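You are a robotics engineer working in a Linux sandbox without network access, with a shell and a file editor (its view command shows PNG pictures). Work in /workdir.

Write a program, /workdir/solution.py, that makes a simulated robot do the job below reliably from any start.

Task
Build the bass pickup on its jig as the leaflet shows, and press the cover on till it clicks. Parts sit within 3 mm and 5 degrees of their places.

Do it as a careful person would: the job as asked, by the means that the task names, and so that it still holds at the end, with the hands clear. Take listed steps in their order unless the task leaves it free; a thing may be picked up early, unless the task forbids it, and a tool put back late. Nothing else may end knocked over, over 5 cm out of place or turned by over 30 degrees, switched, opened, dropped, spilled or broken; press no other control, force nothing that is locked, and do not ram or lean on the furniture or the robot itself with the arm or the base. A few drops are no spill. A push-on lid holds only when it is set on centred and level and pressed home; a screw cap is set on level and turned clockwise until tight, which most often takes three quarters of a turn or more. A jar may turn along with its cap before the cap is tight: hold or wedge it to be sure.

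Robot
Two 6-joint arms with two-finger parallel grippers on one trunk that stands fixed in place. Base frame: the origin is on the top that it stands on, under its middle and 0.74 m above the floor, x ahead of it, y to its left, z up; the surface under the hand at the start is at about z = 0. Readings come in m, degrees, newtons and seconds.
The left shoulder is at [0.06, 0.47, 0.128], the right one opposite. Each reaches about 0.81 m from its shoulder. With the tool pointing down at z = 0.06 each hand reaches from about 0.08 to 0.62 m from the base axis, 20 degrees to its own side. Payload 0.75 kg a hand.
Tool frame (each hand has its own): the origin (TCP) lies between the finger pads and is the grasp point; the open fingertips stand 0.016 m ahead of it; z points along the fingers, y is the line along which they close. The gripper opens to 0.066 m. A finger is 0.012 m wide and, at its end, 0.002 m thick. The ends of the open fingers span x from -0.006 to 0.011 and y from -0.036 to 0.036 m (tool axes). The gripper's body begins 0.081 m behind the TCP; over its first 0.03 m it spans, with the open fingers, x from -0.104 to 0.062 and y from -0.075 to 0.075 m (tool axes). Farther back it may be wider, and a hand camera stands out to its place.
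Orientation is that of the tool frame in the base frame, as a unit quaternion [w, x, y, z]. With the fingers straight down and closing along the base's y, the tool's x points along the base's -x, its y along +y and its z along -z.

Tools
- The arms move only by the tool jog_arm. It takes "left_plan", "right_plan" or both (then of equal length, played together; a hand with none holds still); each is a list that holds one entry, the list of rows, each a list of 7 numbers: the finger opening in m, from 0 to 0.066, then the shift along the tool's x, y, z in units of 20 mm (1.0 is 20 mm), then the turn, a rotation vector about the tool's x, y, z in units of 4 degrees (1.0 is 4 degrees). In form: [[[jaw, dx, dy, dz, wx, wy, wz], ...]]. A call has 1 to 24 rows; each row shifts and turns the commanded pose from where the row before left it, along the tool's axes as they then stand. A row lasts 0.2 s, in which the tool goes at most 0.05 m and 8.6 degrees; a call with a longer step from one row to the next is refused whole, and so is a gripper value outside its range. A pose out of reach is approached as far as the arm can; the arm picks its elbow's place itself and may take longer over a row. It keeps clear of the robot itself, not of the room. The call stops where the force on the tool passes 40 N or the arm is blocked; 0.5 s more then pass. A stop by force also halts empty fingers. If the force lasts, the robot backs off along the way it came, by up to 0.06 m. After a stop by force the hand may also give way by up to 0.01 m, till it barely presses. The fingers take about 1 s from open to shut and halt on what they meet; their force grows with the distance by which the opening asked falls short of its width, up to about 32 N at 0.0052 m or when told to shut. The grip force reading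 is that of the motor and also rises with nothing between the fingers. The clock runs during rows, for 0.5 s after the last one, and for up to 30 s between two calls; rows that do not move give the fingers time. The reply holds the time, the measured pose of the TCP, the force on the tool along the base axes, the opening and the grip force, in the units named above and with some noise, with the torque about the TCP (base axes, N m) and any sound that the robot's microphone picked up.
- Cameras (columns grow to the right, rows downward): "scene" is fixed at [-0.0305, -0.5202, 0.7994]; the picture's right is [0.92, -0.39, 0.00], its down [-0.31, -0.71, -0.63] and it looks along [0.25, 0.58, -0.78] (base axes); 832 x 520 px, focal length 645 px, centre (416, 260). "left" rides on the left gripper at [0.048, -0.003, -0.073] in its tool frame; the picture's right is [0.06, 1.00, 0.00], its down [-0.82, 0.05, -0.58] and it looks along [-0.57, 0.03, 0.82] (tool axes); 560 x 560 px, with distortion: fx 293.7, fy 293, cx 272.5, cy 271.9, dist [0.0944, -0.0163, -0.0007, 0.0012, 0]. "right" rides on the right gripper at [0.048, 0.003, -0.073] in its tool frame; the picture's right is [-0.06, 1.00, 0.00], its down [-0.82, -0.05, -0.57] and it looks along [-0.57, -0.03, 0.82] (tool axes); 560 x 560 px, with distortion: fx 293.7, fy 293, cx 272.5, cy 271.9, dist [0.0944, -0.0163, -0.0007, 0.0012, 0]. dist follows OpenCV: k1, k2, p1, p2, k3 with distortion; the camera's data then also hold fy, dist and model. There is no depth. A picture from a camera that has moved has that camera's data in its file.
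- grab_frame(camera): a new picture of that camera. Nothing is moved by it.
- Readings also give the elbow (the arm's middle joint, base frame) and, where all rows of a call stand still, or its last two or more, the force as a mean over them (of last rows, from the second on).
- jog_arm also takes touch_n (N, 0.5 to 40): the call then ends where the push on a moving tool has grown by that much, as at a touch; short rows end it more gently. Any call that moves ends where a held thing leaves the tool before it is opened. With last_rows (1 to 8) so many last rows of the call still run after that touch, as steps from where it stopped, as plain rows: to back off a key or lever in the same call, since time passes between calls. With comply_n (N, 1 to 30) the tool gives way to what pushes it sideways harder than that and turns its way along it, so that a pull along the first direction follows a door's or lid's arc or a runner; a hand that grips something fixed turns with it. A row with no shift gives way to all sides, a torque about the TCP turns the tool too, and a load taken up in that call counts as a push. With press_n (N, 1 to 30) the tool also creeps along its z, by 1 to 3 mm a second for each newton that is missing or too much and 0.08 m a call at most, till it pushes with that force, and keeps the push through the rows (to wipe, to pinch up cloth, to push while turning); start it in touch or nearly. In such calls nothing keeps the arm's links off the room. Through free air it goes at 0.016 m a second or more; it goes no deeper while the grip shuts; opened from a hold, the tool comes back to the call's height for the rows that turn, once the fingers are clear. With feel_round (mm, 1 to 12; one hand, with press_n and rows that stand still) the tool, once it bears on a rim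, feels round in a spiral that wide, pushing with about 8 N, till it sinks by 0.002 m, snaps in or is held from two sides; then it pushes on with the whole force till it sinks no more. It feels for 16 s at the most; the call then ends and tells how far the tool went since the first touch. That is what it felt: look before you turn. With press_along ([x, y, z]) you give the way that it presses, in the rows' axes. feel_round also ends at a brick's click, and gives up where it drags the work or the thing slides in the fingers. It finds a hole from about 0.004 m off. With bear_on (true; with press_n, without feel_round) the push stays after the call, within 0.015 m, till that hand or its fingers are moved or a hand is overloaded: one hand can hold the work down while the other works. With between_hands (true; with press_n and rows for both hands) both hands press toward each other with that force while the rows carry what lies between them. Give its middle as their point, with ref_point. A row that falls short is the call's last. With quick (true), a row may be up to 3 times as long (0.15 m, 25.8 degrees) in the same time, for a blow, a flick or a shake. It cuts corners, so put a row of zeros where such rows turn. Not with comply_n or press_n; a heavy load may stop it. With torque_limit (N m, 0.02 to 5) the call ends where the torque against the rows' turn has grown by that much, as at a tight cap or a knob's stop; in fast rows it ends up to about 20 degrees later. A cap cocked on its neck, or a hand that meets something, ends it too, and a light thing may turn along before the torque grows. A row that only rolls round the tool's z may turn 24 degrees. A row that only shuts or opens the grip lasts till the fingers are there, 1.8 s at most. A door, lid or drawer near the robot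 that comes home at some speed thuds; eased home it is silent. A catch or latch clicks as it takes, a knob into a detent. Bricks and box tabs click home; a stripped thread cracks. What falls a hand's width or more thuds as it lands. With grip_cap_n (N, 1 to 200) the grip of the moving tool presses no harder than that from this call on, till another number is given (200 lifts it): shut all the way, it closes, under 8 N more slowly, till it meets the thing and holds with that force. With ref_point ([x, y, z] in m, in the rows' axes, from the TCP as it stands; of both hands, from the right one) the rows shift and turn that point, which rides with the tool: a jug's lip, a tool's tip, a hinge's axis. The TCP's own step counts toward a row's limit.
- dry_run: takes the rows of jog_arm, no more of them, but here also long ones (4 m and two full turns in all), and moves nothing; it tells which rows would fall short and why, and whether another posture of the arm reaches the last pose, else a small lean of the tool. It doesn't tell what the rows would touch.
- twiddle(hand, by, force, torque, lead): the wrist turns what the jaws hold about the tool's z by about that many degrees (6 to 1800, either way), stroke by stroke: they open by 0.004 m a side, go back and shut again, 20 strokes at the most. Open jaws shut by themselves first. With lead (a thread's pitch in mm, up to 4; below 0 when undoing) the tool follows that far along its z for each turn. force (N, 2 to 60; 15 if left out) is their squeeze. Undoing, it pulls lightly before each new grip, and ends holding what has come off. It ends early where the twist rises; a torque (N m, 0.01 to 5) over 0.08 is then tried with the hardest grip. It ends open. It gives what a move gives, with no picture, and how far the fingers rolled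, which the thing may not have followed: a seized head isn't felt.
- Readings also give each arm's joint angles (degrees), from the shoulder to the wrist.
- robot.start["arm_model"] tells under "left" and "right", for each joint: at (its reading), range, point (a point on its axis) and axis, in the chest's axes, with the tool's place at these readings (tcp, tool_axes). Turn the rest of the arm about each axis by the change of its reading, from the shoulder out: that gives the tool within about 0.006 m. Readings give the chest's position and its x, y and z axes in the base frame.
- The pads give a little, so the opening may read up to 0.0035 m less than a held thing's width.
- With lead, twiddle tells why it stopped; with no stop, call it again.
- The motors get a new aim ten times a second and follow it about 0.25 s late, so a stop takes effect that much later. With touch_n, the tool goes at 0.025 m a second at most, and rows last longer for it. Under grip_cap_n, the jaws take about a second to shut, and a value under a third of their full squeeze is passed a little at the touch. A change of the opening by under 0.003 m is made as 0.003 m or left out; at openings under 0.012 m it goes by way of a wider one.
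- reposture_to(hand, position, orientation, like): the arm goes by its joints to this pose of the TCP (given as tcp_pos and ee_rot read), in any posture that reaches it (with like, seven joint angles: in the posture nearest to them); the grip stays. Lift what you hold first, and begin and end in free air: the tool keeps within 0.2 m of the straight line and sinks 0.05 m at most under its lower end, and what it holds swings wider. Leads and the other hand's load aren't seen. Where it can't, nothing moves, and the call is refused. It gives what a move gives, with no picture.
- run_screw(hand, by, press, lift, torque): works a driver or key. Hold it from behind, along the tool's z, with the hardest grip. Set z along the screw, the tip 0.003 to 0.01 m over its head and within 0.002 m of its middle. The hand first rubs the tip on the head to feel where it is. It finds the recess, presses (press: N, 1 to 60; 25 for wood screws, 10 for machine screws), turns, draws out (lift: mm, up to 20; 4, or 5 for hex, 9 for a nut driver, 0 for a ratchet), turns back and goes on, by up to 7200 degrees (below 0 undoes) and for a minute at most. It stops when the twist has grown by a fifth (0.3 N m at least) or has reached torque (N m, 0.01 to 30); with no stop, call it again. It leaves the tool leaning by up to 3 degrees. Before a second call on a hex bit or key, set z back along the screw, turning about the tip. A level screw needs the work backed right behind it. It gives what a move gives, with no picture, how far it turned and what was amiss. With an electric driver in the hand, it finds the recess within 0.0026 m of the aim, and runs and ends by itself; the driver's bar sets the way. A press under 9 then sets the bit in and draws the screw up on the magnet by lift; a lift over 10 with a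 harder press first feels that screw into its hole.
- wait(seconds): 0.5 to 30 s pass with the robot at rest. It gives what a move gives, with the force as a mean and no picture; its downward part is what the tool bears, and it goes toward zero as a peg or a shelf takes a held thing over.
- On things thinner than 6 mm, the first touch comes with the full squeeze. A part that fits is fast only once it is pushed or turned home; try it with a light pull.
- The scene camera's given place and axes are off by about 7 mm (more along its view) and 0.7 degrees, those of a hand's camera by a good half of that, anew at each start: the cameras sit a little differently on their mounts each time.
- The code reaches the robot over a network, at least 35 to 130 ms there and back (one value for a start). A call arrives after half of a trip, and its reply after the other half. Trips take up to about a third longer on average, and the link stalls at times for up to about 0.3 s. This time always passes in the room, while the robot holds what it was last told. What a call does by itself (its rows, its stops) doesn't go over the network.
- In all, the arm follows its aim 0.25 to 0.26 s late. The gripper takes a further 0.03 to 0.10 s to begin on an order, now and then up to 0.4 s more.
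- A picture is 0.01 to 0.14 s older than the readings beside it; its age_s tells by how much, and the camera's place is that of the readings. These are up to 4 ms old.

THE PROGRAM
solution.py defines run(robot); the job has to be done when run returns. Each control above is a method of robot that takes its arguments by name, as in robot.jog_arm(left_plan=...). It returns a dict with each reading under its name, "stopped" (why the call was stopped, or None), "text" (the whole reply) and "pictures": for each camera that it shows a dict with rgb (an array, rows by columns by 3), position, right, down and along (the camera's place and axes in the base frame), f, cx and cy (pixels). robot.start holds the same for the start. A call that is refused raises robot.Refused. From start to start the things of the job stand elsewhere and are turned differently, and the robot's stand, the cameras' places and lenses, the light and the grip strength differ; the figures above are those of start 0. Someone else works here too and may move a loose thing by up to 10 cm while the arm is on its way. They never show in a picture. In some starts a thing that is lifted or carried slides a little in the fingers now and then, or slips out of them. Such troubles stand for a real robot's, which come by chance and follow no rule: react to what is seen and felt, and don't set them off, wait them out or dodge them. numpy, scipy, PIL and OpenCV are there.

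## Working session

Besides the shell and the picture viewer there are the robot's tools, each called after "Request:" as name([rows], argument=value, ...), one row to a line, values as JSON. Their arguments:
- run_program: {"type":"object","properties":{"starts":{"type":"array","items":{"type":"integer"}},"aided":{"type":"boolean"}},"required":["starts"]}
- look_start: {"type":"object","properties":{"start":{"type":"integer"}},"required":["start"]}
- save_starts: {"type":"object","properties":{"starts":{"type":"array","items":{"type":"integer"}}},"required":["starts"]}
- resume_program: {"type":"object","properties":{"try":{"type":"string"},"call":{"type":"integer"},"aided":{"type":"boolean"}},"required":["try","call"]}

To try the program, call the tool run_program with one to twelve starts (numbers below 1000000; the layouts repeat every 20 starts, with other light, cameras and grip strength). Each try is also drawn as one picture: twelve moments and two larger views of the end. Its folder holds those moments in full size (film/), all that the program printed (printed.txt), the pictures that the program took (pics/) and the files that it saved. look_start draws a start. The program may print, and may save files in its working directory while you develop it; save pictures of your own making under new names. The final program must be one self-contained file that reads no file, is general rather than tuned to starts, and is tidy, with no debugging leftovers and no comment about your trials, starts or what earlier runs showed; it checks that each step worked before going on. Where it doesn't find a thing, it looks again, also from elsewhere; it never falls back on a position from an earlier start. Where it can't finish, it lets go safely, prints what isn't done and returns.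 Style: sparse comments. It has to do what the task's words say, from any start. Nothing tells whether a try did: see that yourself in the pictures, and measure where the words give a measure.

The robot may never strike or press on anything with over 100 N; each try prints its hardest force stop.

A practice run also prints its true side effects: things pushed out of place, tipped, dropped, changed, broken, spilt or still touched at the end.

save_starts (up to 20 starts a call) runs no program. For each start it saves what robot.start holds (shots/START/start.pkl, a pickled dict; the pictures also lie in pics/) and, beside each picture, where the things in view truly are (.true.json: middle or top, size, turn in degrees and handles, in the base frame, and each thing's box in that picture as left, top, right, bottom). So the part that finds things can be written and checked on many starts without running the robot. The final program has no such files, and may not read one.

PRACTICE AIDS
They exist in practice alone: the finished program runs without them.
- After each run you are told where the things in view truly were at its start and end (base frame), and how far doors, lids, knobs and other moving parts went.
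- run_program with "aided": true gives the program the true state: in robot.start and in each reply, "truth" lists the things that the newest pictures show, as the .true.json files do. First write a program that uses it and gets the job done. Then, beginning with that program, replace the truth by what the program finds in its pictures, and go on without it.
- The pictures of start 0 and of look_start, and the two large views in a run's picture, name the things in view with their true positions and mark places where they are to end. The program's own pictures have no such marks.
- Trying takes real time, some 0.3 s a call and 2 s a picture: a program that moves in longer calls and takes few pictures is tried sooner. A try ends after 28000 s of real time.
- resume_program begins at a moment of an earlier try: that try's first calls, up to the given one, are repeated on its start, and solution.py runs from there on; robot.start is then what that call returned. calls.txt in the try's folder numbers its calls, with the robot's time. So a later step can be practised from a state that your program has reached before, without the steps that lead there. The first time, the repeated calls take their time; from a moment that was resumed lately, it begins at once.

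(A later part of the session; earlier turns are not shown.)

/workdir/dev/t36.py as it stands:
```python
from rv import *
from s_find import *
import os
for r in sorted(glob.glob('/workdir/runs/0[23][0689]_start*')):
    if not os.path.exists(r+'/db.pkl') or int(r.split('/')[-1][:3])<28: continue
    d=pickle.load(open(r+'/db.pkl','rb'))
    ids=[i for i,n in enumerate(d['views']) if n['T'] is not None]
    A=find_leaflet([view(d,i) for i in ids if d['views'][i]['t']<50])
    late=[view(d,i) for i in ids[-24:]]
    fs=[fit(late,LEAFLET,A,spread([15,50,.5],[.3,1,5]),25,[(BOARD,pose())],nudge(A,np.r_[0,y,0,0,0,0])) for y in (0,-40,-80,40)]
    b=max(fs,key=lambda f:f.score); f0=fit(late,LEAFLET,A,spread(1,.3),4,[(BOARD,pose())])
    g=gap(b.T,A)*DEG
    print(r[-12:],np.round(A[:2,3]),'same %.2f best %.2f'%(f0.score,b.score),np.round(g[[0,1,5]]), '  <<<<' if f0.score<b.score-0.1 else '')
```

Request:
run_program(starts=[166,164,173,184,186,193,185,189,187,190])

```text
start 166: the program ran to its end; ended at 587 s after 415 calls; force stops 0; side effects: none; picture: runs/044_start166/film.png
truly, at the start (base frame, m): pickup baseplate middle [0.206, 0.11, 0.027], turned -90.0 degrees; bar magnet middle [0.281, 0.11, 0.023], turned -90.0 degrees; pickup coil middle [0.354, 0.12, 0.019], turned -90.0 degrees; pickup coil middle [0.378, 0.011, 0.019], turned -108.0 degrees; pole piece middle [0.241, -0.199, 0.023], turned -28.0 degrees; pole piece middle [0.117, -0.272, 0.01], turned 94.0 degrees; pole piece middle [0.196, -0.207, 0.023], turned 66.0 degrees; pole piece middle [0.14, -0.378, 0.01], turned -82.0 degrees; pole piece middle [0.143, -0.249, 0.01], turned -54.0 degrees; pole piece middle [0.174, -0.249, 0.023], turned 134.0 degrees; pole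 piece middle [0.152, -0.29, 0.01], turned 148.0 degrees; pole piece middle [0.402, -0.346, 0.005], turned -88.0 degrees; pickup cover middle [0.351, -0.272, 0.023], turned 38.0 degrees; flannel middle [0.365, 0.333, 0.02], its own corners [[0.36, 0.436, 0.001], [0.299, 0.326, 0.002], [0.37, 0.209, 0.014], [0.435, 0.43, 0.001]], 30% lying open; pickup jig middle [0.251, -0.095, 0.026], turned -90.0 degrees; pickup work board middle [0.276, -0.095, 0.011], turned -90.0 degrees
truly, at the end (base frame, m): pickup baseplate middle [0.251, -0.094, 0.037], turned -90.0 degrees; bar magnet middle [0.25, -0.093, 0.035], turned -90.0 degrees; pickup coil middle [0.262, -0.094, 0.044], turned -90.0 degrees; pickup coil middle [0.239, -0.094, 0.044], turned -90.0 degrees; pole piece middle [0.262, -0.122, 0.043], turned -25.0 degrees; pole piece middle [0.239, -0.104, 0.043], turned 103.0 degrees; pole piece middle [0.262, -0.104, 0.043], turned 77.0 degrees; pole piece middle [0.239, -0.085, 0.043], turned -91.0 degrees; pole piece middle [0.262, -0.066, 0.043], turned -46.0 degrees; pole piece middle [0.262, -0.085, 0.043], turned 145.0 degrees; pole piece middle [0.239, -0.123, 0.043], turned -143.0 degrees; pole piece middle [0.239, -0.066, 0.043], turned 134.0 degrees; pickup cover middle [0.251, -0.094, 0.042], turned 90.0 degrees; flannel middle [0.365, 0.333, 0.02], its own corners [[0.36, 0.436, 0.001], [0.299, 0.326, 0.002], [0.37, 0.209, 0.014], [0.435, 0.43, 0.001]], 30% lying open; bass pickup leaflet middle [0.531, -0.126, 0.133], turned -85.0 degrees; sanding block middle [0.626, -0.545, 0.015], turned -15.0 degrees
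The pickup is built and its cover has clicked on.

start 164: the program ran to its end; ended at 665 s after 436 calls; force stops 0; side effects: none; picture: runs/044_start164/film.png
truly, at the start (base frame, m): pickup baseplate middle [0.206, 0.21, 0.027], turned -90.0 degrees; bar magnet middle [0.281, 0.21, 0.023], turned -90.0 degrees; pickup coil middle [0.483, 0.268, 0.006], turned -146.0 degrees; pickup coil middle [0.413, 0.092, 0.011], turned 92.0 degrees; pole piece middle [0.125, -0.151, 0.01], turned 175.0 degrees; pole piece middle [0.177, -0.116, 0.023], turned 61.0 degrees; pole piece middle [0.121, -0.128, 0.01], turned 92.0 degrees; pole piece middle [0.284, -0.177, 0.023], turned 64.0 degrees; pole piece middle [0.179, -0.051, 0.023], turned 59.0 degrees; pole piece middle [0.228, 0.126, 0.023], turned 45.0 degrees; pole piece middle [0.248, -0.202, 0.023], turned -90.0 degrees; pole piece middle [0.155, -0.244, 0.01], turned -114.0 degrees; pickup cover middle [0.34, -0.248, 0.023], turned -34.0 degrees; pickup jig middle [0.251, 0.005, 0.026], turned -90.0 degrees; pickup work board middle [0.276, 0.005, 0.011], turned -90.0 degrees; bass pickup leaflet middle [0.529, -0.003, 0.133], turned -91.0 degrees
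truly, at the end (base frame, m): pickup baseplate middle [0.251, 0.006, 0.037], turned -90.0 degrees; bar magnet middle [0.251, 0.005, 0.035], turned -90.0 degrees; pickup coil middle [0.263, 0.006, 0.044], turned 90.0 degrees; pickup coil middle [0.24, 0.006, 0.044], turned 90.0 degrees; pole piece middle [0.263, 0.015, 0.043], turned 93.0 degrees; pole piece middle [0.263, -0.004, 0.043], turned 48.0 degrees; pole piece middle [0.263, -0.023, 0.043], turned 46.0 degrees; pole piece middle [0.263, 0.034, 0.043], turned -57.0 degrees; pickup cover middle [0.251, 0.006, 0.042], turned 89.0 degrees; flannel middle [0.365, 0.433, 0.02], its own corners [[0.36, 0.536, 0.001], [0.299, 0.426, 0.002], [0.37, 0.309, 0.014], [0.435, 0.53, 0.001]], 30% lying open; sanding block middle [0.626, -0.445, 0.015], turned -15.0 degrees; tall glass middle [0.614, -0.624, 0.075], turned -90.0 degrees
The pickup is built and its cover has clicked on.

start 173: the program ran to its end; ended at 760 s after 490 calls; force stops 0; side effects: none; picture: runs/044_start173/film.png
truly, at the start (base frame, m): pickup baseplate middle [0.106, 0.21, 0.027], turned -90.0 degrees; bar magnet middle [0.181, 0.21, 0.023], turned -90.0 degrees; pickup coil middle [0.285, 0.25, 0.019], turned 171.0 degrees; pickup coil middle [0.281, -0.001, 0.019], turned 138.0 degrees; pole piece middle [0.025, 0.128, 0.01], turned -17.0 degrees; pole piece middle [0.081, -0.058, 0.023], turned 1.0 degrees; pole piece middle [0.073, -0.177, 0.023], turned 2.0 degrees; pole piece middle [0.162, -0.297, 0.01], turned -43.0 degrees; pole piece middle [0.074, -0.113, 0.023], turned -23.0 degrees; pole piece middle [0.141, -0.103, 0.023], turned -35.0 degrees; pole piece middle [0.178, -0.093, 0.023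], turned -76.0 degrees; pole piece middle [0.153, -0.26, 0.023], turned 103.0 degrees; pickup cover middle [0.046, -0.291, 0.017], turned -176.0 degrees; bass pickup leaflet middle [0.436, 0.005, 0.133], turned -90.0 degrees; pickup jig middle [0.151, 0.005, 0.026], turned -90.0 degrees; pickup work board middle [0.176, 0.005, 0.011], turned -90.0 degrees
truly, at the end (base frame, m): pickup baseplate middle [0.151, 0.006, 0.037], turned -90.0 degrees; bar magnet middle [0.151, 0.005, 0.035], turned -90.0 degrees; pickup coil middle [0.163, 0.006, 0.044], turned 90.0 degrees; pickup coil middle [0.139, 0.006, 0.044], turned 91.0 degrees; pole piece middle [0.139, 0.034, 0.043], turned 35.0 degrees; pole piece middle [0.139, -0.004, 0.043], turned -42.0 degrees; pole piece middle [0.139, 0.015, 0.043], turned -15.0 degrees; pole piece middle [0.162, 0.035, 0.043], turned -106.0 degrees; pole piece middle [0.14, -0.023, 0.043], turned -51.0 degrees; pole piece middle [0.163, -0.004, 0.043], turned -23.0 degrees; pole piece middle [0.163, -0.023, 0.043], turned -31.0 degrees; pole piece middle [0.163, 0.015, 0.043], turned -180.0 degrees; pickup cover middle [0.151, 0.006, 0.042], turned 91.0 degrees; flannel middle [0.265, 0.433, 0.02], its own corners [[0.26, 0.536, 0.001], [0.199, 0.426, 0.002], [0.27, 0.309, 0.014], [0.335, 0.53, 0.001]], 30% lying open; art brush middle [0.529, -0.61, 0.125], turned 5.0 degrees; sanding block middle [0.526, -0.445, 0.015], turned -15.0 degrees
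The pickup is built and its cover has clicked on.

start 184: the program ran to its end; ended at 737 s after 508 calls; force stops 0; side effects: none; picture: runs/044_start184/film.png
truly, at the start (base frame, m): pickup baseplate middle [0.206, 0.21, 0.027], turned -90.0 degrees; bar magnet middle [0.281, 0.21, 0.023], turned -90.0 degrees; pickup coil middle [0.483, 0.268, 0.006], turned -146.0 degrees; pickup coil middle [0.413, 0.092, 0.011], turned 92.0 degrees; pole piece middle [0.125, -0.151, 0.01], turned 175.0 degrees; pole piece middle [0.177, -0.116, 0.023], turned 61.0 degrees; pole piece middle [0.121, -0.128, 0.01], turned 92.0 degrees; pole piece middle [0.284, -0.177, 0.023], turned 64.0 degrees; pole piece middle [0.179, -0.051, 0.023], turned 59.0 degrees; pole piece middle [0.228, 0.126, 0.023], turned 45.0 degrees; pole piece middle [0.248, -0.202, 0.023], turned -90.0 degrees; pole piece middle [0.155, -0.244, 0.01], turned -114.0 degrees; pickup cover middle [0.34, -0.248, 0.023], turned -34.0 degrees; pickup jig middle [0.251, 0.005, 0.026], turned -90.0 degrees; pickup work board middle [0.276, 0.005, 0.011], turned -90.0 degrees; bass pickup leaflet middle [0.529, -0.003, 0.133], turned -91.0 degrees
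truly, at the end (base frame, m): pickup baseplate middle [0.251, 0.006, 0.037], turned -90.0 degrees; bar magnet middle [0.251, 0.006, 0.035], turned -91.0 degrees; pickup coil middle [0.263, 0.007, 0.044], turned 90.0 degrees; pickup coil middle [0.24, 0.007, 0.044], turned 90.0 degrees; pole piece middle [0.24, -0.003, 0.043], turned 126.0 degrees; pole piece middle [0.24, -0.022, 0.043], turned 91.0 degrees; pole piece middle [0.24, 0.016, 0.043], turned 26.0 degrees; pole piece middle [0.263, 0.016, 0.043], turned 101.0 degrees; pole piece middle [0.263, -0.003, 0.043], turned 44.0 degrees; pole piece middle [0.262, -0.022, 0.043], turned 39.0 degrees; pole piece middle [0.263, 0.036, 0.043], turned -72.0 degrees; pickup cover middle [0.251, 0.006, 0.042], turned 90.0 degrees; flannel middle [0.365, 0.433, 0.02], its own corners [[0.36, 0.536, 0.001], [0.299, 0.426, 0.002], [0.37, 0.309, 0.014], [0.435, 0.53, 0.001]], 30% lying open; sanding block middle [0.626, -0.445, 0.015], turned -15.0 degrees; tall glass middle [0.615, -0.623, 0.075], turned -90.0 degrees
The pickup is built and its cover has clicked on.

start 186: the program ran to its end; ended at 573 s after 416 calls; force stops 0; side effects: none; picture: runs/044_start186/film.png
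truly, at the start (base frame, m): pickup baseplate middle [0.206, 0.11, 0.027], turned -90.0 degrees; bar magnet middle [0.281, 0.11, 0.023], turned -90.0 degrees; pickup coil middle [0.354, 0.12, 0.019], turned -90.0 degrees; pickup coil middle [0.378, 0.011, 0.019], turned -108.0 degrees; pole piece middle [0.241, -0.199, 0.023], turned -28.0 degrees; pole piece middle [0.117, -0.272, 0.01], turned 94.0 degrees; pole piece middle [0.196, -0.207, 0.023], turned 66.0 degrees; pole piece middle [0.14, -0.378, 0.01], turned -82.0 degrees; pole piece middle [0.143, -0.249, 0.01], turned -54.0 degrees; pole piece middle [0.174, -0.249, 0.023], turned 134.0 degrees; pole piece middle [0.152, -0.29, 0.01], turned 148.0 degrees; pole piece middle [0.402, -0.346, 0.005], turned -88.0 degrees; pickup cover middle [0.351, -0.272, 0.023], turned 38.0 degrees; pickup jig middle [0.251, -0.095, 0.026], turned -90.0 degrees; pickup work board middle [0.276, -0.095, 0.011], turned -90.0 degrees; bass pickup leaflet middle [0.531, -0.126, 0.133], turned -85.0 degrees
truly, at the end (base frame, m): pickup baseplate middle [0.251, -0.094, 0.037], turned -90.0 degrees; bar magnet middle [0.251, -0.093, 0.035], turned -90.0 degrees; pickup coil middle [0.263, -0.094, 0.044], turned -90.0 degrees; pickup coil middle [0.24, -0.094, 0.044], turned -90.0 degrees; pole piece middle [0.263, -0.123, 0.043], turned -25.0 degrees; pole piece middle [0.24, -0.104, 0.043], turned 104.0 degrees; pole piece middle [0.263, -0.103, 0.043], turned 75.0 degrees; pole piece middle [0.24, -0.085, 0.043], turned -112.0 degrees; pole piece middle [0.263, -0.065, 0.043], turned -48.0 degrees; pole piece middle [0.263, -0.085, 0.043], turned 147.0 degrees; pole piece middle [0.24, -0.123, 0.043], turned -163.0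 degrees; pole piece middle [0.24, -0.066, 0.043], turned 134.0 degrees; pickup cover middle [0.251, -0.094, 0.042], turned 90.0 degrees; flannel middle [0.365, 0.333, 0.02], its own corners [[0.36, 0.436, 0.001], [0.299, 0.326, 0.002], [0.37, 0.209, 0.014], [0.435, 0.43, 0.001]], 30% lying open; bass pickup leaflet middle [0.531, -0.126, 0.133], turned -85.0 degrees; sanding block middle [0.626, -0.545, 0.015], turned -15.0 degrees
The pickup is built and its cover has clicked on.

start 193: the program ran to its end; ended at 857 s after 562 calls; force stops 0; side effects: none; picture: runs/044_start193/film.png
truly, at the start (base frame, m): pickup baseplate middle [0.106, 0.21, 0.027], turned -90.0 degrees; bar magnet middle [0.181, 0.21, 0.023], turned -90.0 degrees; pickup coil middle [0.285, 0.25, 0.019], turned 171.0 degrees; pickup coil middle [0.281, -0.001, 0.019], turned 138.0 degrees; pole piece middle [0.081, -0.058, 0.023], turned 1.0 degrees; pole piece middle [0.073, -0.177, 0.023], turned 2.0 degrees; pole piece middle [0.162, -0.297, 0.01], turned -43.0 degrees; pole piece middle [0.074, -0.113, 0.023], turned -23.0 degrees; pole piece middle [0.141, -0.103, 0.023], turned -35.0 degrees; pole piece middle [0.178, -0.093, 0.023], turned -76.0 degrees; pole piece middle [0.153, -0.26, 0.023], turned 103.0 degrees; pickup cover middle [0.046, -0.291, 0.017], turned -176.0 degrees; bass pickup leaflet middle [0.436, 0.005, 0.133], turned -90.0 degrees; pickup jig middle [0.151, 0.005, 0.026], turned -90.0 degrees; pickup work board middle [0.176, 0.005, 0.011], turned -90.0 degrees; sanding block middle [0.526, -0.445, 0.015], turned -15.0 degrees
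truly, at the end (base frame, m): pickup baseplate middle [0.151, 0.006, 0.037], turned -90.0 degrees; bar magnet middle [0.151, 0.006, 0.035], turned -90.0 degrees; pickup coil middle [0.162, 0.005, 0.044], turned 90.0 degrees; pickup coil middle [0.14, 0.006, 0.044], turned 90.0 degrees; pole piece middle [0.139, 0.034, 0.043], turned 0.0 degrees; pole piece middle [0.14, -0.004, 0.043], turned -42.0 degrees; pole piece middle [0.139, 0.015, 0.043], turned -21.0 degrees; pole piece middle [0.162, 0.034, 0.043], turned -104.0 degrees; pole piece middle [0.14, -0.023, 0.043], turned -64.0 degrees; pole piece middle [0.162, -0.004, 0.043], turned -28.0 degrees; pole piece middle [0.162, -0.023, 0.043], turned -59.0 degrees; pole piece middle [0.162, 0.015, 0.043], turned -163.0 degrees; pickup cover middle [0.151, 0.006, 0.042], turned 90.0 degrees; flannel middle [0.265, 0.433, 0.02], its own corners [[0.26, 0.536, 0.001], [0.199, 0.426, 0.002], [0.27, 0.309, 0.014], [0.335, 0.53, 0.001]], 30% lying open; art brush middle [0.529, -0.61, 0.125], turned 5.0 degrees; sanding block middle [0.526, -0.445, 0.015], turned -15.0 degrees
The pickup is built and its cover has clicked on.

start 185: the program ran to its end; ended at 568 s after 410 calls; force stops 0; side effects: none; picture: runs/044_start185/film.png
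truly, at the start (base frame, m): pickup baseplate middle [0.156, 0.16, 0.027], turned -90.0 degrees; bar magnet middle [0.231, 0.16, 0.023], turned -90.0 degrees; pickup coil middle [0.304, 0.17, 0.019], turned -90.0 degrees; pickup coil middle [0.317, 0.059, 0.019], turned -91.0 degrees; pole piece middle [0.178, -0.142, 0.023], turned -156.0 degrees; pole piece middle [0.124, -0.224, 0.023], turned -34.0 degrees; pole piece middle [0.1, -0.25, 0.01], turned -55.0 degrees; pole piece middle [0.154, -0.288, 0.023], turned -90.0 degrees; pole piece middle [0.127, 0.004, 0.023], turned -30.0 degrees; pole piece middle [0.098, -0.205, 0.01], turned 58.0 degrees; pole piece middle [0.17, 0.053, 0.023], turned 35.0 degrees; pole piece middle [0.276, -0.331, 0.01], turned -14.0 degrees; pickup cover middle [0.169, -0.344, 0.018], turned -13.0 degrees; flannel middle [0.315, 0.383, 0.02], its own corners [[0.31, 0.486, 0.001], [0.249, 0.376, 0.002], [0.32, 0.259, 0.014], [0.385, 0.48, 0.001]], 30% lying open; glue bottle middle [0.586, 0.685, 0.088], turned -70.0 degrees; bass pickup leaflet middle [0.456, -0.06, 0.133], turned -90.0 degrees
truly, at the end (base frame, m): pickup baseplate middle [0.201, -0.044, 0.037], turned -90.0 degrees; pickup coil middle [0.213, -0.044, 0.044], turned -90.0 degrees; pickup coil middle [0.19, -0.044, 0.044], turned -90.0 degrees; pole piece middle [0.213, -0.054, 0.043], turned -152.0 degrees; pole piece middle [0.213, -0.035, 0.043], turned -60.0 degrees; pole piece middle [0.19, -0.054, 0.043], turned -154.0 degrees; pole piece middle [0.213, -0.016, 0.043], turned -60.0 degrees; pole piece middle [0.19, -0.016, 0.043], turned 48.0 degrees; pole piece middle [0.19, -0.072, 0.043], turned 132.0 degrees; pole piece middle [0.213, -0.073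, 0.043], turned 58.0 degrees; pole piece middle [0.189, -0.035, 0.043], turned 60.0 degrees; pickup cover middle [0.201, -0.044, 0.042], turned 90.0 degrees; flannel middle [0.315, 0.383, 0.02], its own corners [[0.31, 0.486, 0.001], [0.249, 0.376, 0.002], [0.32, 0.259, 0.014], [0.385, 0.48, 0.001]], 30% lying open; sanding block middle [0.576, -0.495, 0.015], turned -15.0 degrees; art brush middle [0.579, -0.66, 0.125], turned 5.0 degrees; art brush middle [0.586, -0.67, 0.126], turned 9.0 degrees
The pickup is built and its cover has clicked on.

start 189: the program ran to its end; ended at 936 s after 598 calls; force stops 0; side effects: none; picture: runs/044_start189/film.png
truly, at the start (base frame, m): pickup baseplate middle [0.106, 0.16, 0.027], turned -90.0 degrees; bar magnet middle [0.181, 0.16, 0.023], turned -90.0 degrees; pickup coil middle [0.211, 0.071, 0.019], turned 170.0 degrees; pickup coil middle [0.282, -0.048, 0.019], turned 108.0 degrees; pole piece middle [0.005, -0.195, 0.01], turned -76.0 degrees; pole piece middle [0.119, -0.151, 0.023], turned -56.0 degrees; pole piece middle [0.051, -0.175, 0.005], turned -90.0 degrees; pole piece middle [0.183, -0.255, 0.023], turned 97.0 degrees; pole piece middle [0.015, -0.237, 0.01], turned 41.0 degrees; pole piece middle [0.083, -0.176, 0.023], turned -158.0 degrees; pole piece middle [0.045, -0.244, 0.01], turned -93.0 degrees; pole piece middle [0.142, -0.324, 0.023], turned 2.0 degrees; pickup cover middle [0.232, -0.339, 0.02], turned 54.0 degrees; flannel middle [0.265, 0.383, 0.02], its own corners [[0.26, 0.486, 0.001], [0.199, 0.376, 0.002], [0.27, 0.259, 0.014], [0.335, 0.48, 0.001]], 30% lying open; glue bottle middle [0.536, 0.685, 0.088], turned -70.0 degrees; sanding block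 middle [0.526, -0.495, 0.015], turned -15.0 degrees
truly, at the end (base frame, m): pickup baseplate middle [0.152, -0.044, 0.037], turned -90.0 degrees; pickup coil middle [0.163, -0.044, 0.044], turned -90.0 degrees; pickup coil middle [0.141, -0.044, 0.044], turned 90.0 degrees; pole piece middle [0.163, -0.072, 0.043], turned -89.0 degrees; pole piece middle [0.163, -0.053, 0.043], turned 150.0 degrees; pole piece middle [0.14, -0.072, 0.043], turned -172.0 degrees; pole piece middle [0.163, -0.034, 0.043], turned 21.0 degrees; pickup cover middle [0.152, -0.044, 0.042], turned 90.0 degrees; flannel middle [0.265, 0.383, 0.02], its own corners [[0.26, 0.486, 0.001], [0.199, 0.376, 0.002], [0.27, 0.259, 0.014], [0.335, 0.48, 0.001]], 30% lying open; sanding block middle [0.526, -0.495, 0.015], turned -15.0 degrees; art brush middle [0.529, -0.66, 0.125], turned 5.0 degrees; art brush middle [0.536, -0.67, 0.126], turned 9.0 degrees; art brush middle [0.521, -0.693, 0.126], turned -72.0 degrees; art brush middle [0.531, -0.687, 0.126], turned -40.0 degrees; tall glass middle [0.515, -0.673, 0.075], turned -90.0 degrees; glue bottle middle [0.536, 0.685, 0.088], turned -70.0 degrees
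The pickup is built and its cover has clicked on.

start 187: the program ran to its end; ended at 650 s after 442 calls; force stops 0; side effects: none; picture: runs/044_start187/film.png
truly, at the start (base frame, m): pickup baseplate middle [0.206, 0.21, 0.027], turned -90.0 degrees; bar magnet middle [0.281, 0.21, 0.023], turned -90.0 degrees; pickup coil middle [0.387, 0.261, 0.019], turned 40.0 degrees; pickup coil middle [0.367, -0.148, 0.019], turned 117.0 degrees; pole piece middle [0.175, -0.111, 0.023], turned 95.0 degrees; pole piece middle [0.165, -0.136, 0.023], turned -13.0 degrees; pole piece middle [0.259, 0.106, 0.023], turned -97.0 degrees; pole piece middle [0.401, -0.213, 0.005], turned -89.0 degrees; pole piece middle [0.28, -0.173, 0.023], turned -65.0 degrees; pole piece middle [0.107, -0.163, 0.01], turned 68.0 degrees; pole piece middle [0.139, -0.191, 0.01], turned 159.0 degrees; pole piece middle [0.164, -0.266, 0.023], turned 22.0 degrees; pickup cover middle [0.314, -0.295, 0.019], turned 127.0 degrees; pickup jig middle [0.251, 0.005, 0.026], turned -90.0 degrees; pickup work board middle [0.276, 0.005, 0.011], turned -90.0 degrees; bass pickup leaflet middle [0.525, -0.007, 0.133], turned -91.0 degrees
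truly, at the end (base frame, m): pickup baseplate middle [0.251, 0.006, 0.037], turned -90.0 degrees; pickup coil middle [0.24, 0.006, 0.044], turned -90.0 degrees; pickup coil middle [0.263, 0.006, 0.044], turned 90.0 degrees; pole piece middle [0.263, -0.004, 0.043], turned 105.0 degrees; pole piece middle [0.263, 0.015, 0.043], turned 6.0 degrees; pole piece middle [0.24, -0.004, 0.043], turned -126.0 degrees; pole piece middle [0.24, 0.034, 0.043], turned 60.0 degrees; pole piece middle [0.263, -0.023, 0.043], turned -40.0 degrees; pole piece middle [0.24, 0.015, 0.043], turned 35.0 degrees; pole piece middle [0.263, 0.034, 0.043], turned 178.0 degrees; pole piece middle [0.24, -0.023, 0.043], turned 47.0 degrees; pickup cover middle [0.251, 0.006, 0.042], turned -90.0 degrees; flannel middle [0.365, 0.433, 0.02], its own corners [[0.36, 0.536, 0.001], [0.299, 0.426, 0.002], [0.37, 0.309, 0.014], [0.435, 0.53, 0.001]], 30% lying open; sanding block middle [0.626, -0.445, 0.015], turned -15.0 degrees; tall glass middle [0.614, -0.624, 0.075], turned -90.0 degrees
The pickup is built and its cover has clicked on.

start 190: the program ran to its end; ended at 700 s after 446 calls; force stops 0; side effects: none; picture: runs/044_start190/film.png
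truly, at the start (base frame, m): pickup baseplate middle [0.206, 0.21, 0.027], turned -90.0 degrees; bar magnet middle [0.281, 0.21, 0.023], turned -90.0 degrees; pickup coil middle [0.404, 0.159, 0.006], turned -90.0 degrees; pickup coil middle [0.336, -0.134, 0.019], turned -168.0 degrees; pole piece middle [0.27, -0.202, 0.023], turned -94.0 degrees; pole piece middle [0.269, -0.113, 0.023], turned -67.0 degrees; pole piece middle [0.139, -0.164, 0.01], turned 64.0 degrees; pole piece middle [0.151, -0.216, 0.005], turned 86.0 degrees; pole piece middle [0.149, -0.128, 0.01], turned 142.0 degrees; pole piece middle [0.179, -0.131, 0.023], turned -49.0 degrees; pole piece middle [0.129, -0.201, 0.01], turned -147.0 degrees; pole piece middle [0.147, -0.262, 0.01], turned -76.0 degrees; pickup cover middle [0.27, -0.289, 0.018], turned -6.0 degrees; pickup jig middle [0.251, 0.005, 0.026], turned -90.0 degrees; pickup work board middle [0.276, 0.005, 0.011], turned -90.0 degrees; bass pickup leaflet middle [0.534, -0.032, 0.133], turned -91.0 degrees
truly, at the end (base frame, m): pickup baseplate middle [0.252, 0.006, 0.037], turned -90.0 degrees; bar magnet middle [0.251, 0.006, 0.035], turned -90.0 degrees; pickup coil middle [0.263, 0.006, 0.044], turned -90.0 degrees; pickup coil middle [0.24, 0.006, 0.044], turned -90.0 degrees; pole piece middle [0.263, -0.004, 0.043], turned -68.0 degrees; pole piece middle [0.263, -0.023, 0.043], turned -78.0 degrees; pole piece middle [0.24, -0.023, 0.043], turned 84.0 degrees; pole piece middle [0.24, 0.034, 0.043], turned -90.0 degrees; pole piece middle [0.264, 0.034, 0.043], turned -146.0 degrees; pole piece middle [0.263, 0.015, 0.043], turned -49.0 degrees; pole piece middle [0.24, -0.004, 0.043], turned -124.0 degrees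; pole piece middle [0.24, 0.015, 0.043], turned -15.0 degrees; pickup cover middle [0.252, 0.006, 0.042], turned 90.0 degrees; flannel middle [0.365, 0.433, 0.02], its own corners [[0.36, 0.536, 0.001], [0.299, 0.426, 0.002], [0.37, 0.309, 0.014], [0.435, 0.53, 0.001]], 30% lying open; sanding block middle [0.626, -0.445, 0.015], turned -15.0 degrees; art brush middle [0.621, -0.643, 0.126], turned -72.0 degrees
The pickup is built and its cover has clicked on.
```

```bash
cd /workdir/dev; mkdir -p src044; cp s_*.py src044/; cp ../solution.py good_044.py; ./trb 44 170; sed -i "s#0\[23\]\[0689\]_start\*'#'+sys.argv[1]+'_start*'#" t36.py; python t36.py 044; grep -c " way " ../runs/044_*/dbg.txt; grep -h " way " ../runs/044_*/dbg.txt | awk '{print $4,$5,$6,$7,$8}' | sort | uniq -c | sort -rn | head -20
```

```text
== 164
 296.8   way 25.01 [-35.   0.  35.] -25.22
 654.6   press [ 0.14  0.2  -0.75  1.27 -0.37 -0.08] [-3.0, -9.7, 30.3]
 664.7 REAL 975 {'reposture_to': 4, 'jog_arm': 708, 'grab_frame': 162} cpu 91
== 166
 577.7   press [-0.5  -0.24 -0.34  0.86 -0.44  0.08] [-4.6, -10.5, 32.0]
 587.3 REAL 885 {'reposture_to': 4, 'jog_arm': 643, 'grab_frame': 151} cpu 65
== 173
  76.0 STOP left stopped in row 8 (left hand): the held thing left the tool; the commanded pose is now the measured one []
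  76.0 TROUBLE the left arm was stopped
 551.4   before release False [-0.79  0.51 15.96 -0.7   0.18 -0.1 ] [15.96 15.95]
 578.4   before release False [-0.04 -0.58 15.99 -1.24  0.32  0.5 ] [16.   15.99]
 605.5   before release False [-0.61 -0.39 15.94 -0.66  0.1   0.39] [15.95 15.94]
 633.0   before release False [-0.47 -1.14 15.97 -1.    0.23  0.26] [15.97 15.96]
 657.6   before release False [-0.49 -0.73 16.01 -1.59 -0.    0.47] [16.02 16.  ]
 749.6   press [ 1.44  0.96 -0.36  1.13 -0.11 -0.33] [-1.0, -11.1, 31.4]
 759.9 REAL 1180 {'reposture_to': 4, 'jog_arm': 919, 'grab_frame': 168} cpu 82
== 184
 298.0   way 24.91 [-35.   0.  35.] -25.32
 672.5   press [ 0.74  0.83  0.79  1.55 -0.67 -0.06] [-3.2, -11.0, 30.4]
 685.9 TROUBLE the cover did not click
 726.6   press [ 0.44  0.38 -0.5   1.45 -0.54  0.24] [-3.3, -11.3, 29.2]
 736.5 REAL 1127 {'reposture_to': 6, 'jog_arm': 838, 'grab_frame': 168} cpu 93
== 185
 479.1 STOP right None ["row 2 (row 2: the arm would meet the robot's body; short by 0.003 m and 0.0 degrees)"]
 479.1 TROUBLE the right arm was stopped
 558.4   press [ 0.44 -0.25 -0.82  1.09 -0.46  0.08] [-3.2, -10.4, 31.1]
 567.8 REAL 865 {'reposture_to': 4, 'jog_arm': 637, 'grab_frame': 142} cpu 60
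== 186
 563.7   press [-0.58  0.36 -0.74  0.98 -0.17 -0.03] [-4.3, -9.5, 31.9]
 572.7 REAL 875 {'reposture_to': 3, 'jog_arm': 655, 'grab_frame': 140} cpu 64
== 187
 638.8   press [ 1.09 -0.58 -0.72  1.76 -0.74 -0.05] [-4.2, -8.5, 31.7]
 649.6 REAL 969 {'reposture_to': 3, 'jog_arm': 727, 'grab_frame': 148} cpu 67
== 189
 464.7   way 46.98 [ 0.  0. 35.] 7.49
 658.0   before release False [-1.5  -0.13 16.11  0.57 -0.06  0.27] [16.11 16.12]
 680.8   before release False [-1.09  0.79 16.08  0.96  0.02  0.03] [16.08 16.09]
 707.4   before release False [ 0.82  0.02 16.09  1.09 -0.31 -0.05] [16.07 16.1 ]
 733.9   before release False [-0.73 -0.58 16.08  0.72 -0.18  0.4 ] [16.07 16.09]
 760.8   before release False [-0.27 -0.02 16.04  0.92 -0.25  0.31] [16.03 16.05]
 786.6   before release False [-1.06  0.27 16.12  0.71 -0.48  0.24] [16.11 16.13]
 788.9 TROUBLE the pole would not go in
 899.9   before release False [-0.22  0.61 16.76  0.11 -0.33  0.11] [16.84 16.68]
 926.1   press [-0.49  1.01 -0.43  1.15 -0.38  0.12] [-2.2, -9.4, 32.6]
 935.8 REAL 1434 {'reposture_to': 3, 'jog_arm': 1091, 'grab_frame': 199} cpu 110
== 190
 204.1   hooked [-0.1  -0.62 -0.29 -0.04  0.04 -0.14] [ 9.   -0.04 -0.  ]
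 690.0   press [ 0.03  1.35 -0.32  1.27 -0.42  0.02] [-4.6, -11.4, 30.1]
 700.1 REAL 1013 {'reposture_to': 4, 'jog_arm': 747, 'grab_frame': 148} cpu 94
== 193
 218.7   press [ 0.13 -1.69  0.41 -0.17 -0.06 -0.01] [0.5, -0.5, 6.5]
 603.9   before release False [-0.5  -0.29 16.24 -0.62  0.17 -0.21] [16.24 16.24]
 626.6   before release False [-0.62 -1.38 16.27 -1.7   0.1   0.08] [16.28 16.26]
 652.6   before release False [-0.1  -0.42 16.27 -1.17  0.01 -0.01] [16.27 16.26]
 677.0   before release False [-0.6   0.37 16.3  -0.85  0.06  0.02] [16.31 16.3 ]
 701.2   before release False [ 0.33 -0.92 16.3  -1.13 -0.01  0.1 ] [16.3  16.29]
 724.0   before release False [-0.18 -0.02 16.2  -0.86 -0.09  0.21] [16.2  16.19]
 726.0 TROUBLE the pole would not go in
 847.4   press [-0.36  0.66 -0.3   1.46 -0.11 -0.08] [-0.7, -10.3, 30.2]
 857.1 REAL 1369 {'reposture_to': 4, 'jog_arm': 1031, 'grab_frame': 195} cpu 110
044_start164 [182.  -7.] same 0.98 best 0.98 [-0. -0.  0.] 
044_start166 [185. -38.] same 0.94 best 0.94 [0. 0. 0.] 
044_start173 [189.  -0.] same 0.99 best 0.99 [ 0. -0. -0.] 
044_start184 [182.  -7.] same 0.99 best 0.99 [-0. -0.  0.] 
044_start185 [159. -15.] same 0.96 best 0.96 [ 0. -0.  0.] 
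044_start186 [185. -38.] same 0.96 best 0.97 [0. 0. 0.] 
044_start187 [178.  -9.] same 0.98 best 0.98 [ 0.  1. -0.] 
044_start189 [181. -11.] same 0.89 best 0.90 [1. 1. 0.] 
044_start190 [187. -35.] same 0.95 best 0.95 [1. 0. 0.] 
044_start193 [189.   0.] same 0.97 best 0.97 [ 0. -0. -0.] 
../runs/044_start164/dbg.txt:1
../runs/044_start166/dbg.txt:0
../runs/044_start173/dbg.txt:0
../runs/044_start184/dbg.txt:1
../runs/044_start185/dbg.txt:0
../runs/044_start186/dbg.txt:0
../runs/044_start187/dbg.txt:0
../runs/044_start189/dbg.txt:1
../runs/044_start190/dbg.txt:0
../runs/044_start193/dbg.txt:0
      1 [-35. 0. 35.] -25.32 
      1 [-35. 0. 35.] -25.22 
      1 [ 0. 0. 35.] 7.49
```

```bash
cd /workdir/dev; ./lg 44_173 s 150 | sed -n '10,22p'; ./lg 44_173 505 580 settle | cut -c1-150;  ./lg 44_173 657 690 settle | cut -c1-150
```

```text
 196.0 PLAN 3 coil [134.59 245.21  19.4 ] left 3.29 to [11.53  0.   37.65] hold [-14.13   7.87 -89.96]
 235.5 PLAN 4 pole [ 27.16 -98.11  22.92] right 1.30 to [ 11.53 -28.5   32.9 ] hold [ 5.89  7.68 74.84]
 274.8 PLAN 5 pole [  -9.96 -107.99   22.98] right 1.43 to [11.53 -9.5  32.9 ] hold [ 10.6    4.39 134.66]
 303.4 PLAN 6 pole [   2.09 -265.62   22.73] right 1.64 to [11.53  9.5  32.9 ] hold [ 4.71  8.16 59.87]
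 344.1 PLAN 7 pole [  11.02 -302.19    9.93] right 1.77 to [11.53 28.5  32.9 ] hold [-4.71 -8.16 59.87]
 395.4 PLAN 8 pole [ -76.79 -118.48   23.12] right 2.90 to [-11.53 -28.5   32.9 ] hold [ 35.15   9.42 146.39]
 427.5 PLAN 9 pole [-69.96 -63.53  22.97] right 3.07 to [-11.53  -9.5   32.9 ] hold [ 35.15   9.42 146.39]
 459.4 PLAN 10 pole [ -78.23 -182.3    22.86] right 2.82 to [-11.53   9.5   32.9 ] hold [ 31.67  13.12 131.93]
 494.1 PLAN 11 pole [-125.99  123.39   10.04] left 4.98 to [-11.53  28.5   32.9 ] hold [ -51.17    6.74 -157.5 ]
 551.4   before release False [-0.79  0.51 15.96 -0.7   0.18 -0.1 ] [15.96 15.95]
 578.4   before release False [-0.04 -0.58 15.99 -1.24  0.32  0.5 ] [16.   15.99]
 605.5   before release False [-0.61 -0.39 15.94 -0.66  0.1   0.39] [15.95 15.94]
 633.0   before release False [-0.47 -1.14 15.97 -1.    0.23  0.26] [15.97 15.96]
 512.8   look left v105 0.79 25 [-0. -0.  0.  0. -0. -0.]
 512.8   see pole 0.81 44 [-1.46 -1.71  0.02 -0.    0.02 -0.  ]
 515.5   look left v106 0.52 46 [ 0.92 -0.54  0.49 -0.08 -0.03  0.18]
 515.5   see pole 0.73 44 [-0.91 -1.13  0.13 -0.04  0.11 -0.01]
 522.2   grip pole 8.00 [-0.45 -0.08  0.02]
 522.2   look left v107 0.45 43 [-0. -0.  0.  0. -0. -0.]
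 522.2   held pole 0.64 0.64 83 [-1.37  0.23  0.26  0.06 -3.52 -0.02]
 528.2   look left v108 0.91 316 [ 0.35  0.25  0.17  0.04 -0.02  0.03]
 528.2   held pole 0.64 0.64 83 [-0.53  0.02  0.03 -0.02 -1.95  0.  ]
 529.6   look left v109 0.91 298 [ 0.41  0.42 -0.01 -0.03 -0.05  0.01]
 529.6   held pole 0.71 0.71 83 [ 0.35 -0.07 -0.07  0.12  1.18 -0.03]
 529.6   bearer 0.90 78 [ 0.14 -1.13  0.01 -0.    0.   -0.23]
 533.9   lower [ 0.62 -0.2  16.08 -0.13 -0.15  0.07] [0. 0.] [-0.2, 1.2, 3.2]
 535.2   lower [ 0.28 -1.07 16.24 -0.54 -0.03  0.06] [0. 0.] [0.6, 0.2, 6.3]
 538.4   lower [-0.23 -0.08 16.53 -0.54 -0.03  0.06] [-0.1   0.38] [0.0, 2.0, 7.0]
 541.7   lower [-0.1  -0.87 16.24 -0.49  0.19  0.25] [-0.02  0.4 ] [0.1, 1.7, 6.9]
 545.0   lower [ 0.02 -1.54 16.18 -0.98 -0.12 -0.06] [0.02 0.71] [0.7, 2.0, 7.6]
 548.2   lower [-0.47  0.15 16.05 -0.72 -0.05 -0.01] [0.01 1.25] [-1.2, 1.2, 6.8]
 551.4   lower [-0.84  0.04 16.06 -0.7   0.06 -0.21] [0.18 1.19] [-0.1, 0.9, 5.3]
 551.4   look left v110 0.89 295 [ 0.46  0.9  -0.08  0.08 -0.08  0.16]
 551.4   held pole 0.75 0.75 70 [ 0.29 -0.11 -0.01  0.24  1.03 -0.07]
 551.4   before release False [-0.79  0.51 15.96 -0.7   0.18 -0.1 ] [15.96 15.95]
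 554.9   look left v111 0.89 300 [ 0.43  0.56 -0.13  0.09 -0.07  0.07]
 554.9   held pole 0.69 0.69 83 [ 0.36 -0.05 -0.03  0.07  1.23 -0.02]
 554.9   bearer 0.89 72 [-0.02 -0.65  0.   -0.    0.01 -0.28]
 560.5   lower [ 0.13 -0.14 16.05 -0.3  -0.11  0.03] [0. 0.] [-0.8, 0.8, 4.8]
 562.0   lower [ 0.52 -2.21 16.   -0.79 -0.19  0.17] [0. 0.] [-0.5, -0.1, 4.7]
 565.4   lower [-0.42 -0.8  16.2  -0.68  0.03  0.1 ] [-0.18  0.77] [-0.1, 0.2, 7.1]
 568.7   lower [-1.24  0.02 16.1  -0.58  0.2  -0.13] [-0.04  1.05] [-1.3, 2.4, 8.5]
 571.9   lower [ 0.36 -0.48 15.99 -0.69 -0.03  0.45] [0.4  1.05] [0.3, 0.2, 6.7]
 575.2   lower [ 0.25 -0.86 15.89 -0.6   0.09  0.07] [0.27 1.21] [-0.1, 0.8, 7.9]
 578.4   lower [ 0.01 -0.78 16.03 -0.91  0.24  0.47] [0.18 1.51] [-0.7, 0.0, 8.2]
 578.4   look left v112 0.89 292 [ 0.35  0.8  -0.26  0.08 -0.05  0.09]
 578.4   held pole 0.74 0.74 70 [ 0.25 -0.04 -0.06  0.06  0.9  -0.02]
 578.4   before release False [-0.04 -0.58 15.99 -1.24  0.32  0.5 ] [16.   15.99]
 657.6   lower [-0.7  -0.49 16.24 -0.87  0.18  0.4 ] [0.25 2.36] [-0.1, 1.4, 7.4]
 657.6   look left v118 0.89 287 [ 0.26  0.44 -0.29  0.02 -0.02 -0.03]
 657.6   held pole 0.73 0.73 70 [ 0.22  0.08 -0.05 -0.34  0.95  0.1 ]
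 657.6   before release False [-0.49 -0.73 16.01 -1.59 -0.    0.47] [16.02 16.  ]
 660.9   look left v119 0.90 302 [ 0.1   0.46 -0.19  0.03 -0.03 -0.04]
 660.9   held pole 0.71 0.71 83 [ 0.36 -0.02 -0.14  0.01  1.37 -0.01]
 660.9   bearer 0.88 77 [ 0.03 -0.86  0.01  0.01  0.01 -0.26]
 667.1   lower [-1.01 -0.38 15.83 -0.06  0.01 -0.1 ] [0. 0.] [-0.6, -0.3, 2.8]
 668.4   lower [-0.98 -0.84 12.63 -0.28  0.11 -0.02] [0. 0.] [0.5, -1.1, 1.9]
 669.6   lower [-0.84 -0.78  9.19 -0.21 -0.04 -0.13] [0. 0.] [0.3, -0.8, 4.1]
 669.6   look left v120 0.88 285 [ 0.11  0.06 -0.22  0.04 -0.03 -0.06]
 669.6   held pole 0.82 0.82 60 [ 0.29 -0.05 -0.07 -0.02  1.15  0.01]
 669.6   before release True [-0.88 -1.24  9.13 -0.41 -0.02 -0.14] [9.14 9.13]
 675.0   look left v121 0.86 548 [-0.18  0.36  0.04  0.01 -0.02  0.  ]
 675.0   inspect pole 0.81 44 [-0.09 -0.68 -1.   -0.53 -0.71 -0.26] [0.81 0.81 0.25 0.24 0.21 0.25 0.3 ]
 677.6   look left v122 0.87 514 [-0.58  0.52  0.07  0.17 -0.09 -0.05]
 682.4   look left v123 0.96 354 [-0.09  0.03 -0.19 -0.07 -0.05 -0.02]
 682.4   inspect coil 0.93 355 [-0.29  1.14  0.52 -0.47  0.46  0.13] [0.93 0.93 0.93]
 682.4   inspect coil 0.88 349 [ 0.13  0.8   0.32 -0.58 -0.49  0.09] [0.88 0.88 0.88]
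 682.4   inspect pole 0.77 88 [ 0.48 -0.23 -0.53 -1.16  0.34  0.01] [0.77 0.78 0.58 0.42 0.43 0.44 0.27]
 682.4   inspect pole 0.74 88 [ 0.09 -0.33 -0.87 -1.3  -0.35  0.21] [0.74 0.74 0.46 0.38 0.35 0.42 0.42]
 682.4   inspect pole 0.76 88 [ 0.19 -0.22 -0.91 -1.87 -0.85  0.02] [0.76 0.75 0.51 0.47 0.43 0.49 0.41]
 682.4   inspect pole 0.73 88 [ 0.1   0.57 -0.83 -0.55 -0.87 -0.01] [0.73 0.74 0.73 0.52 0.41 0.39 0.23]
 682.4   inspect pole 0.71 88 [ 0.22  0.25 -0.15  0.05 -1.03 -0.18] [0.71 0.69 0.64 0.56 0.56 0.57 0.32]
 682.4   inspect pole 0.76 88 [-0.07 -0.27 -0.01 -1.99 -0.42 -0.05] [0.76 0.76 0.75 0.4  0.45 0.48 0.5 ]
 682.4   inspect pole 0.73 88 [-0.35 -0.51 -0.24 -2.88 -0.12 -0.33] [0.73 0.73 0.49 0.48 0.55 0.55 0.53]
 682.4   inspect pole 0.71 88 [-0.29  0.58  0.23 -0.76 -0.02 -0.26] [0.71 0.7  0.7  0.53 0.4  0.39 0.35]
 682.4 PLAN 12 cover [-104.75 -296.41   16.72] right 7.58 to [ 0.   0.  32.9] hold [25.85  7.14 90.75]
```

```bash
cd /workdir/dev; ./lg 44_193 s 150 | sed -n '10,28p'; ./lg 44_193 560 604 "settle\|lower" | cut -c1-150;  ./lg 44_189 s 150 | sed -n '14,34p';  ./lg 44_189 620 660 "settle\|lower" | cut -c1-150
```

```text
 317.1 PLAN 6 pole [   2.21 -265.53   22.81] right 1.57 to [11.53  9.5  32.9 ] hold [ 4.71  8.16 59.87]
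 349.0 PLAN 7 pole [  11.25 -302.24    9.94] right 1.78 to [11.53 28.5  32.9 ] hold [-4.71 -8.16 59.87]
 396.3 PLAN 8 pole [ -76.99 -118.63   22.91] right 2.89 to [-11.53 -28.5   32.9 ] hold [ 31.67  13.12 131.93]
 423.0 PLAN 9 pole [-70.08 -63.17  23.07] right 3.05 to [-11.53  -9.5   32.9 ] hold [ 35.15   9.42 146.39]
 452.8 PLAN 10 pole [ -77.96 -182.5    22.87] right 2.82 to [-11.53   9.5   32.9 ] hold [ 31.67  13.12 131.93]
 546.0 STOCK [('cover', [-105, -296, 17], '', 0.89), ('pole', [-126, 123, 10], '', 0.81)]
 546.0 PLAN 11 pole [-126.23  123.32   10.14] left 4.70 to [-11.53  28.5   32.9 ] hold [ -51.17    6.74 -157.5 ]
 603.9   before release False [-0.5  -0.29 16.24 -0.62  0.17 -0.21] [16.24 16.24]
 626.6   before release False [-0.62 -1.38 16.27 -1.7   0.1   0.08] [16.28 16.26]
 652.6   before release False [-0.1  -0.42 16.27 -1.17  0.01 -0.01] [16.27 16.26]
 677.0   before release False [-0.6   0.37 16.3  -0.85  0.06  0.02] [16.31 16.3 ]
 701.2   before release False [ 0.33 -0.92 16.3  -1.13 -0.01  0.1 ] [16.3  16.29]
 724.0   before release False [-0.18 -0.02 16.2  -0.86 -0.09  0.21] [16.2  16.19]
 726.0 TROUBLE the pole would not go in
 742.2 PLAN 11 pole [ 76.64 -21.78  23.  ] left 1.60 to [-11.53  28.5   32.9 ] hold [-11.78  15.35 -74.34]
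 775.6 PLAN 12 cover [-104.86 -296.38   16.8 ] right 7.91 to [ 0.   0.  32.9] hold [35.18  8.81 91.5 ]
 847.4    reply: [('heard', 'snap')]
 847.4   press [-0.36  0.66 -0.3   1.46 -0.11 -0.08] [-0.7, -10.3, 30.2]
 857.1 REAL 1369 {'reposture_to': 4, 'jog_arm': 1031, 'grab_frame': 195} cpu 110
 571.3   look left v128 0.74 32 [ 0.  0. -0. -0. -0.  0.]
 571.3   see pole 0.80 44 [-1.02 -1.1   0.01 -0.01  0.02 -0.  ]
 574.0   look left v129 0.55 46 [ 0.56 -0.33  0.47  0.01  0.02  0.23]
 574.0   see pole 0.71 44 [-0.98 -0.65  0.08 -0.05  0.1  -0.03]
 577.0   grip pole 8.10 [-0.17  0.79 -0.56]
 577.0   look left v130 0.44 45 [ 0.  0. -0.  0.  0.  0.]
 577.0   held pole 0.64 0.64 83 [-1.28  0.26  0.18 -0.19 -3.05  0.06]
 583.1   look left v131 0.90 349 [ 0.31  0.34 -0.04 -0.01 -0.03  0.01]
 583.1   held pole 0.71 0.71 83 [ 0.05 -0.11 -0.    0.43  0.15 -0.13]
 584.3   look left v132 0.90 332 [ 0.27  0.22 -0.19 -0.02 -0.04  0.03]
 584.3   held pole 0.73 0.73 83 [ 0.17  0.03 -0.01  0.11  0.61 -0.03]
 584.3   bearer 0.94 75 [-0.25 -1.21  0.04  0.01  0.   -0.11]
 603.9   look left v133 0.88 326 [ 0.22  0.02 -0.34 -0.01 -0.07  0.06]
 603.9   held pole 0.77 0.77 72 [ 0.1  -0.03  0.01  0.21  0.39 -0.06]
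 603.9   before release False [-0.5  -0.29 16.24 -0.62  0.17 -0.21] [16.24 16.24]
 464.7   way 46.98 [ 0.  0. 35.] 7.49
 485.2 PLAN 10 pole [ 79.58 -21.23  23.05] right 0.88 to [-11.53   9.5   32.9 ] hold [ 4.71  8.16 59.87]
 589.9 STOCK [('cover', [81, -295, 20], '', 0.83), ('pole', [-146, -150, 10], '', 0.71)]
 589.9 PLAN 11 pole [-146.25 -150.18    9.81] right 4.47 to [-11.53  28.5   32.9 ] hold [ 46.66  12.5  143.59]
 658.0   before release False [-1.5  -0.13 16.11  0.57 -0.06  0.27] [16.11 16.12]
 680.8   before release False [-1.09  0.79 16.08  0.96  0.02  0.03] [16.08 16.09]
 707.4   before release False [ 0.82  0.02 16.09  1.09 -0.31 -0.05] [16.07 16.1 ]
 733.9   before release False [-0.73 -0.58 16.08  0.72 -0.18  0.4 ] [16.07 16.09]
 760.8   before release False [-0.27 -0.02 16.04  0.92 -0.25  0.31] [16.03 16.05]
 786.6   before release False [-1.06  0.27 16.12  0.71 -0.48  0.24] [16.11 16.13]
 788.9 TROUBLE the pole would not go in
 812.8 PLAN 11 pole [75.37 61.69 23.  ] right 1.03 to [-11.53  28.5   32.9 ] hold [ 5.89  7.68 74.84]
 855.3 PLAN 12 cover [  80.77 -295.07   19.97] right 0.74 to [ 0.   0.  32.9] hold [ -0.   0. -90.]
 899.9   before release False [-0.22  0.61 16.76  0.11 -0.33  0.11] [16.84 16.68]
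 926.1    reply: [('heard', 'snap')]
 926.1   press [-0.49  1.01 -0.43  1.15 -0.38  0.12] [-2.2, -9.4, 32.6]
 935.8 REAL 1434 {'reposture_to': 3, 'jog_arm': 1091, 'grab_frame': 199} cpu 110
 620.7   look right v127 0.97 3 [ 0.  0.  0. -0. -0.  0.]
 620.7   see pole 0.75 44 [-1.41  0.58  0.04  0.03  0.04 -0.  ]
 623.7   look right v128 0.91 6 [-0.  0.  0.  0. -0. -0.]
 623.7   see pole 0.66 44 [-1.48  0.5   0.15  0.07  0.12  0.01]
 627.9   grip pole 8.00 [-0.49 -0.64 -0.15]
 627.9   look right v129 0.00 4 [-0. -0.  0.  0. -0.  0.]
 627.9   held pole 0.63 0.63 83 [-0.82 -0.23  0.04  0.11 -2.3  -0.03]
 634.8   look right v130 0.82 238 [ 0.13 -0.81 -0.34 -0.07  0.03  0.01]
 634.8   held pole 0.66 0.66 83 [-0.01 -0.02 -0.09  0.07 -0.22 -0.02]
 636.2   look right v131 0.79 216 [ 0.08 -0.42 -0.04  0.06 -0.03 -0.02]
 636.2   held pole 0.68 0.68 83 [ 0.12 -0.04 -0.12  0.1   0.23 -0.03]
 636.2   bearer 0.92 93 [ 0.79 -0.91  0.02 -0.03  0.03 -0.06]
 658.0   look right v132 0.76 207 [ 0.4  -0.29 -0.17  0.09 -0.05 -0.03]
 658.0   held pole 0.74 0.74 71 [ 0.06 -0.   -0.06 -0.02  0.16  0.  ]
 658.0   before release False [-1.5  -0.13 16.11  0.57 -0.06  0.27] [16.11 16.12]
```

```bash
cd /workdir/dev; python rv.py 44_173 105 106 107 108 109 120 c=3 s=2.5 crop=170,380,130,340; cp a.png b.png; python rv.py 44_173 105 106 107 108 109 120 c=3 s=2.5 crop=170,380,130,340 o=0; python -c "
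import cv2,numpy as np
cv2.imwrite('a.png',np.vstack([cv2.imread('b.png'),cv2.imread('a.png')[:525]]))"; grep -n "POLE" s_shapes.py; grep -n "def pole_shape" -A22 s_shapes.py
```

```text
142:COIL, WHOLE_COIL, POLE, WHOLE_POLE = coil_shape([1]), coil_shape([1, -1]), pole_shape(False), pole_shape(True)
143:COVER, LEAFLET, LYING_POLE = cover_shape(), leaflet_shape(), LyingPole()
144:LYING_POLE.boxes = POLE.boxes
96:def pole_shape(aloft):
97-    """A pole's sides mirror what it stands on, so they show well only aloft."""
98-    s = Shape(convex=True)
99-    s.solid((-4.2, -4.2, 0), (4.2, 4.2, 20))
100-    for cap in (-1, 1):
101-        s.ring((0, 0, 10 + 10 * cap), 3.9, 20, cap)
102-        s.ring((0, 0, 10 + 9.15 * cap), 4.75, 24, cap, 1 if aloft else 0)
103-    if aloft:
104-        s.rods.append((np.array([0, 0, 1.0]), 4.75, 18.0, 14))
105-    return s
106-
107-
108-class LyingPole(Shape):
109-    """A pole with its y up. What shows of it is the band that mirrors the room above."""
110-
111-    def seen_from(self, eye):
112-        band, middle = Shape(1.2), 90 - np.degrees(np.arctan2(eye[0], eye[1])) / 2
113-        for side, ends in ((-1, (18.5, 1.5)), (1, (1.5, 18.5))):
114-            out = rot("z", middle - 43 * side)[:, 0]
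115-            band.line(*(4.75 * out + UP * z for z in ends[::-1]), out, out, LIGHT)
116-            band.arc(UP * (10 + 9.6 * side), 4.4, middle - 40, 80, side, 1, ANY, count=8)
117-        return band.data
118-
```

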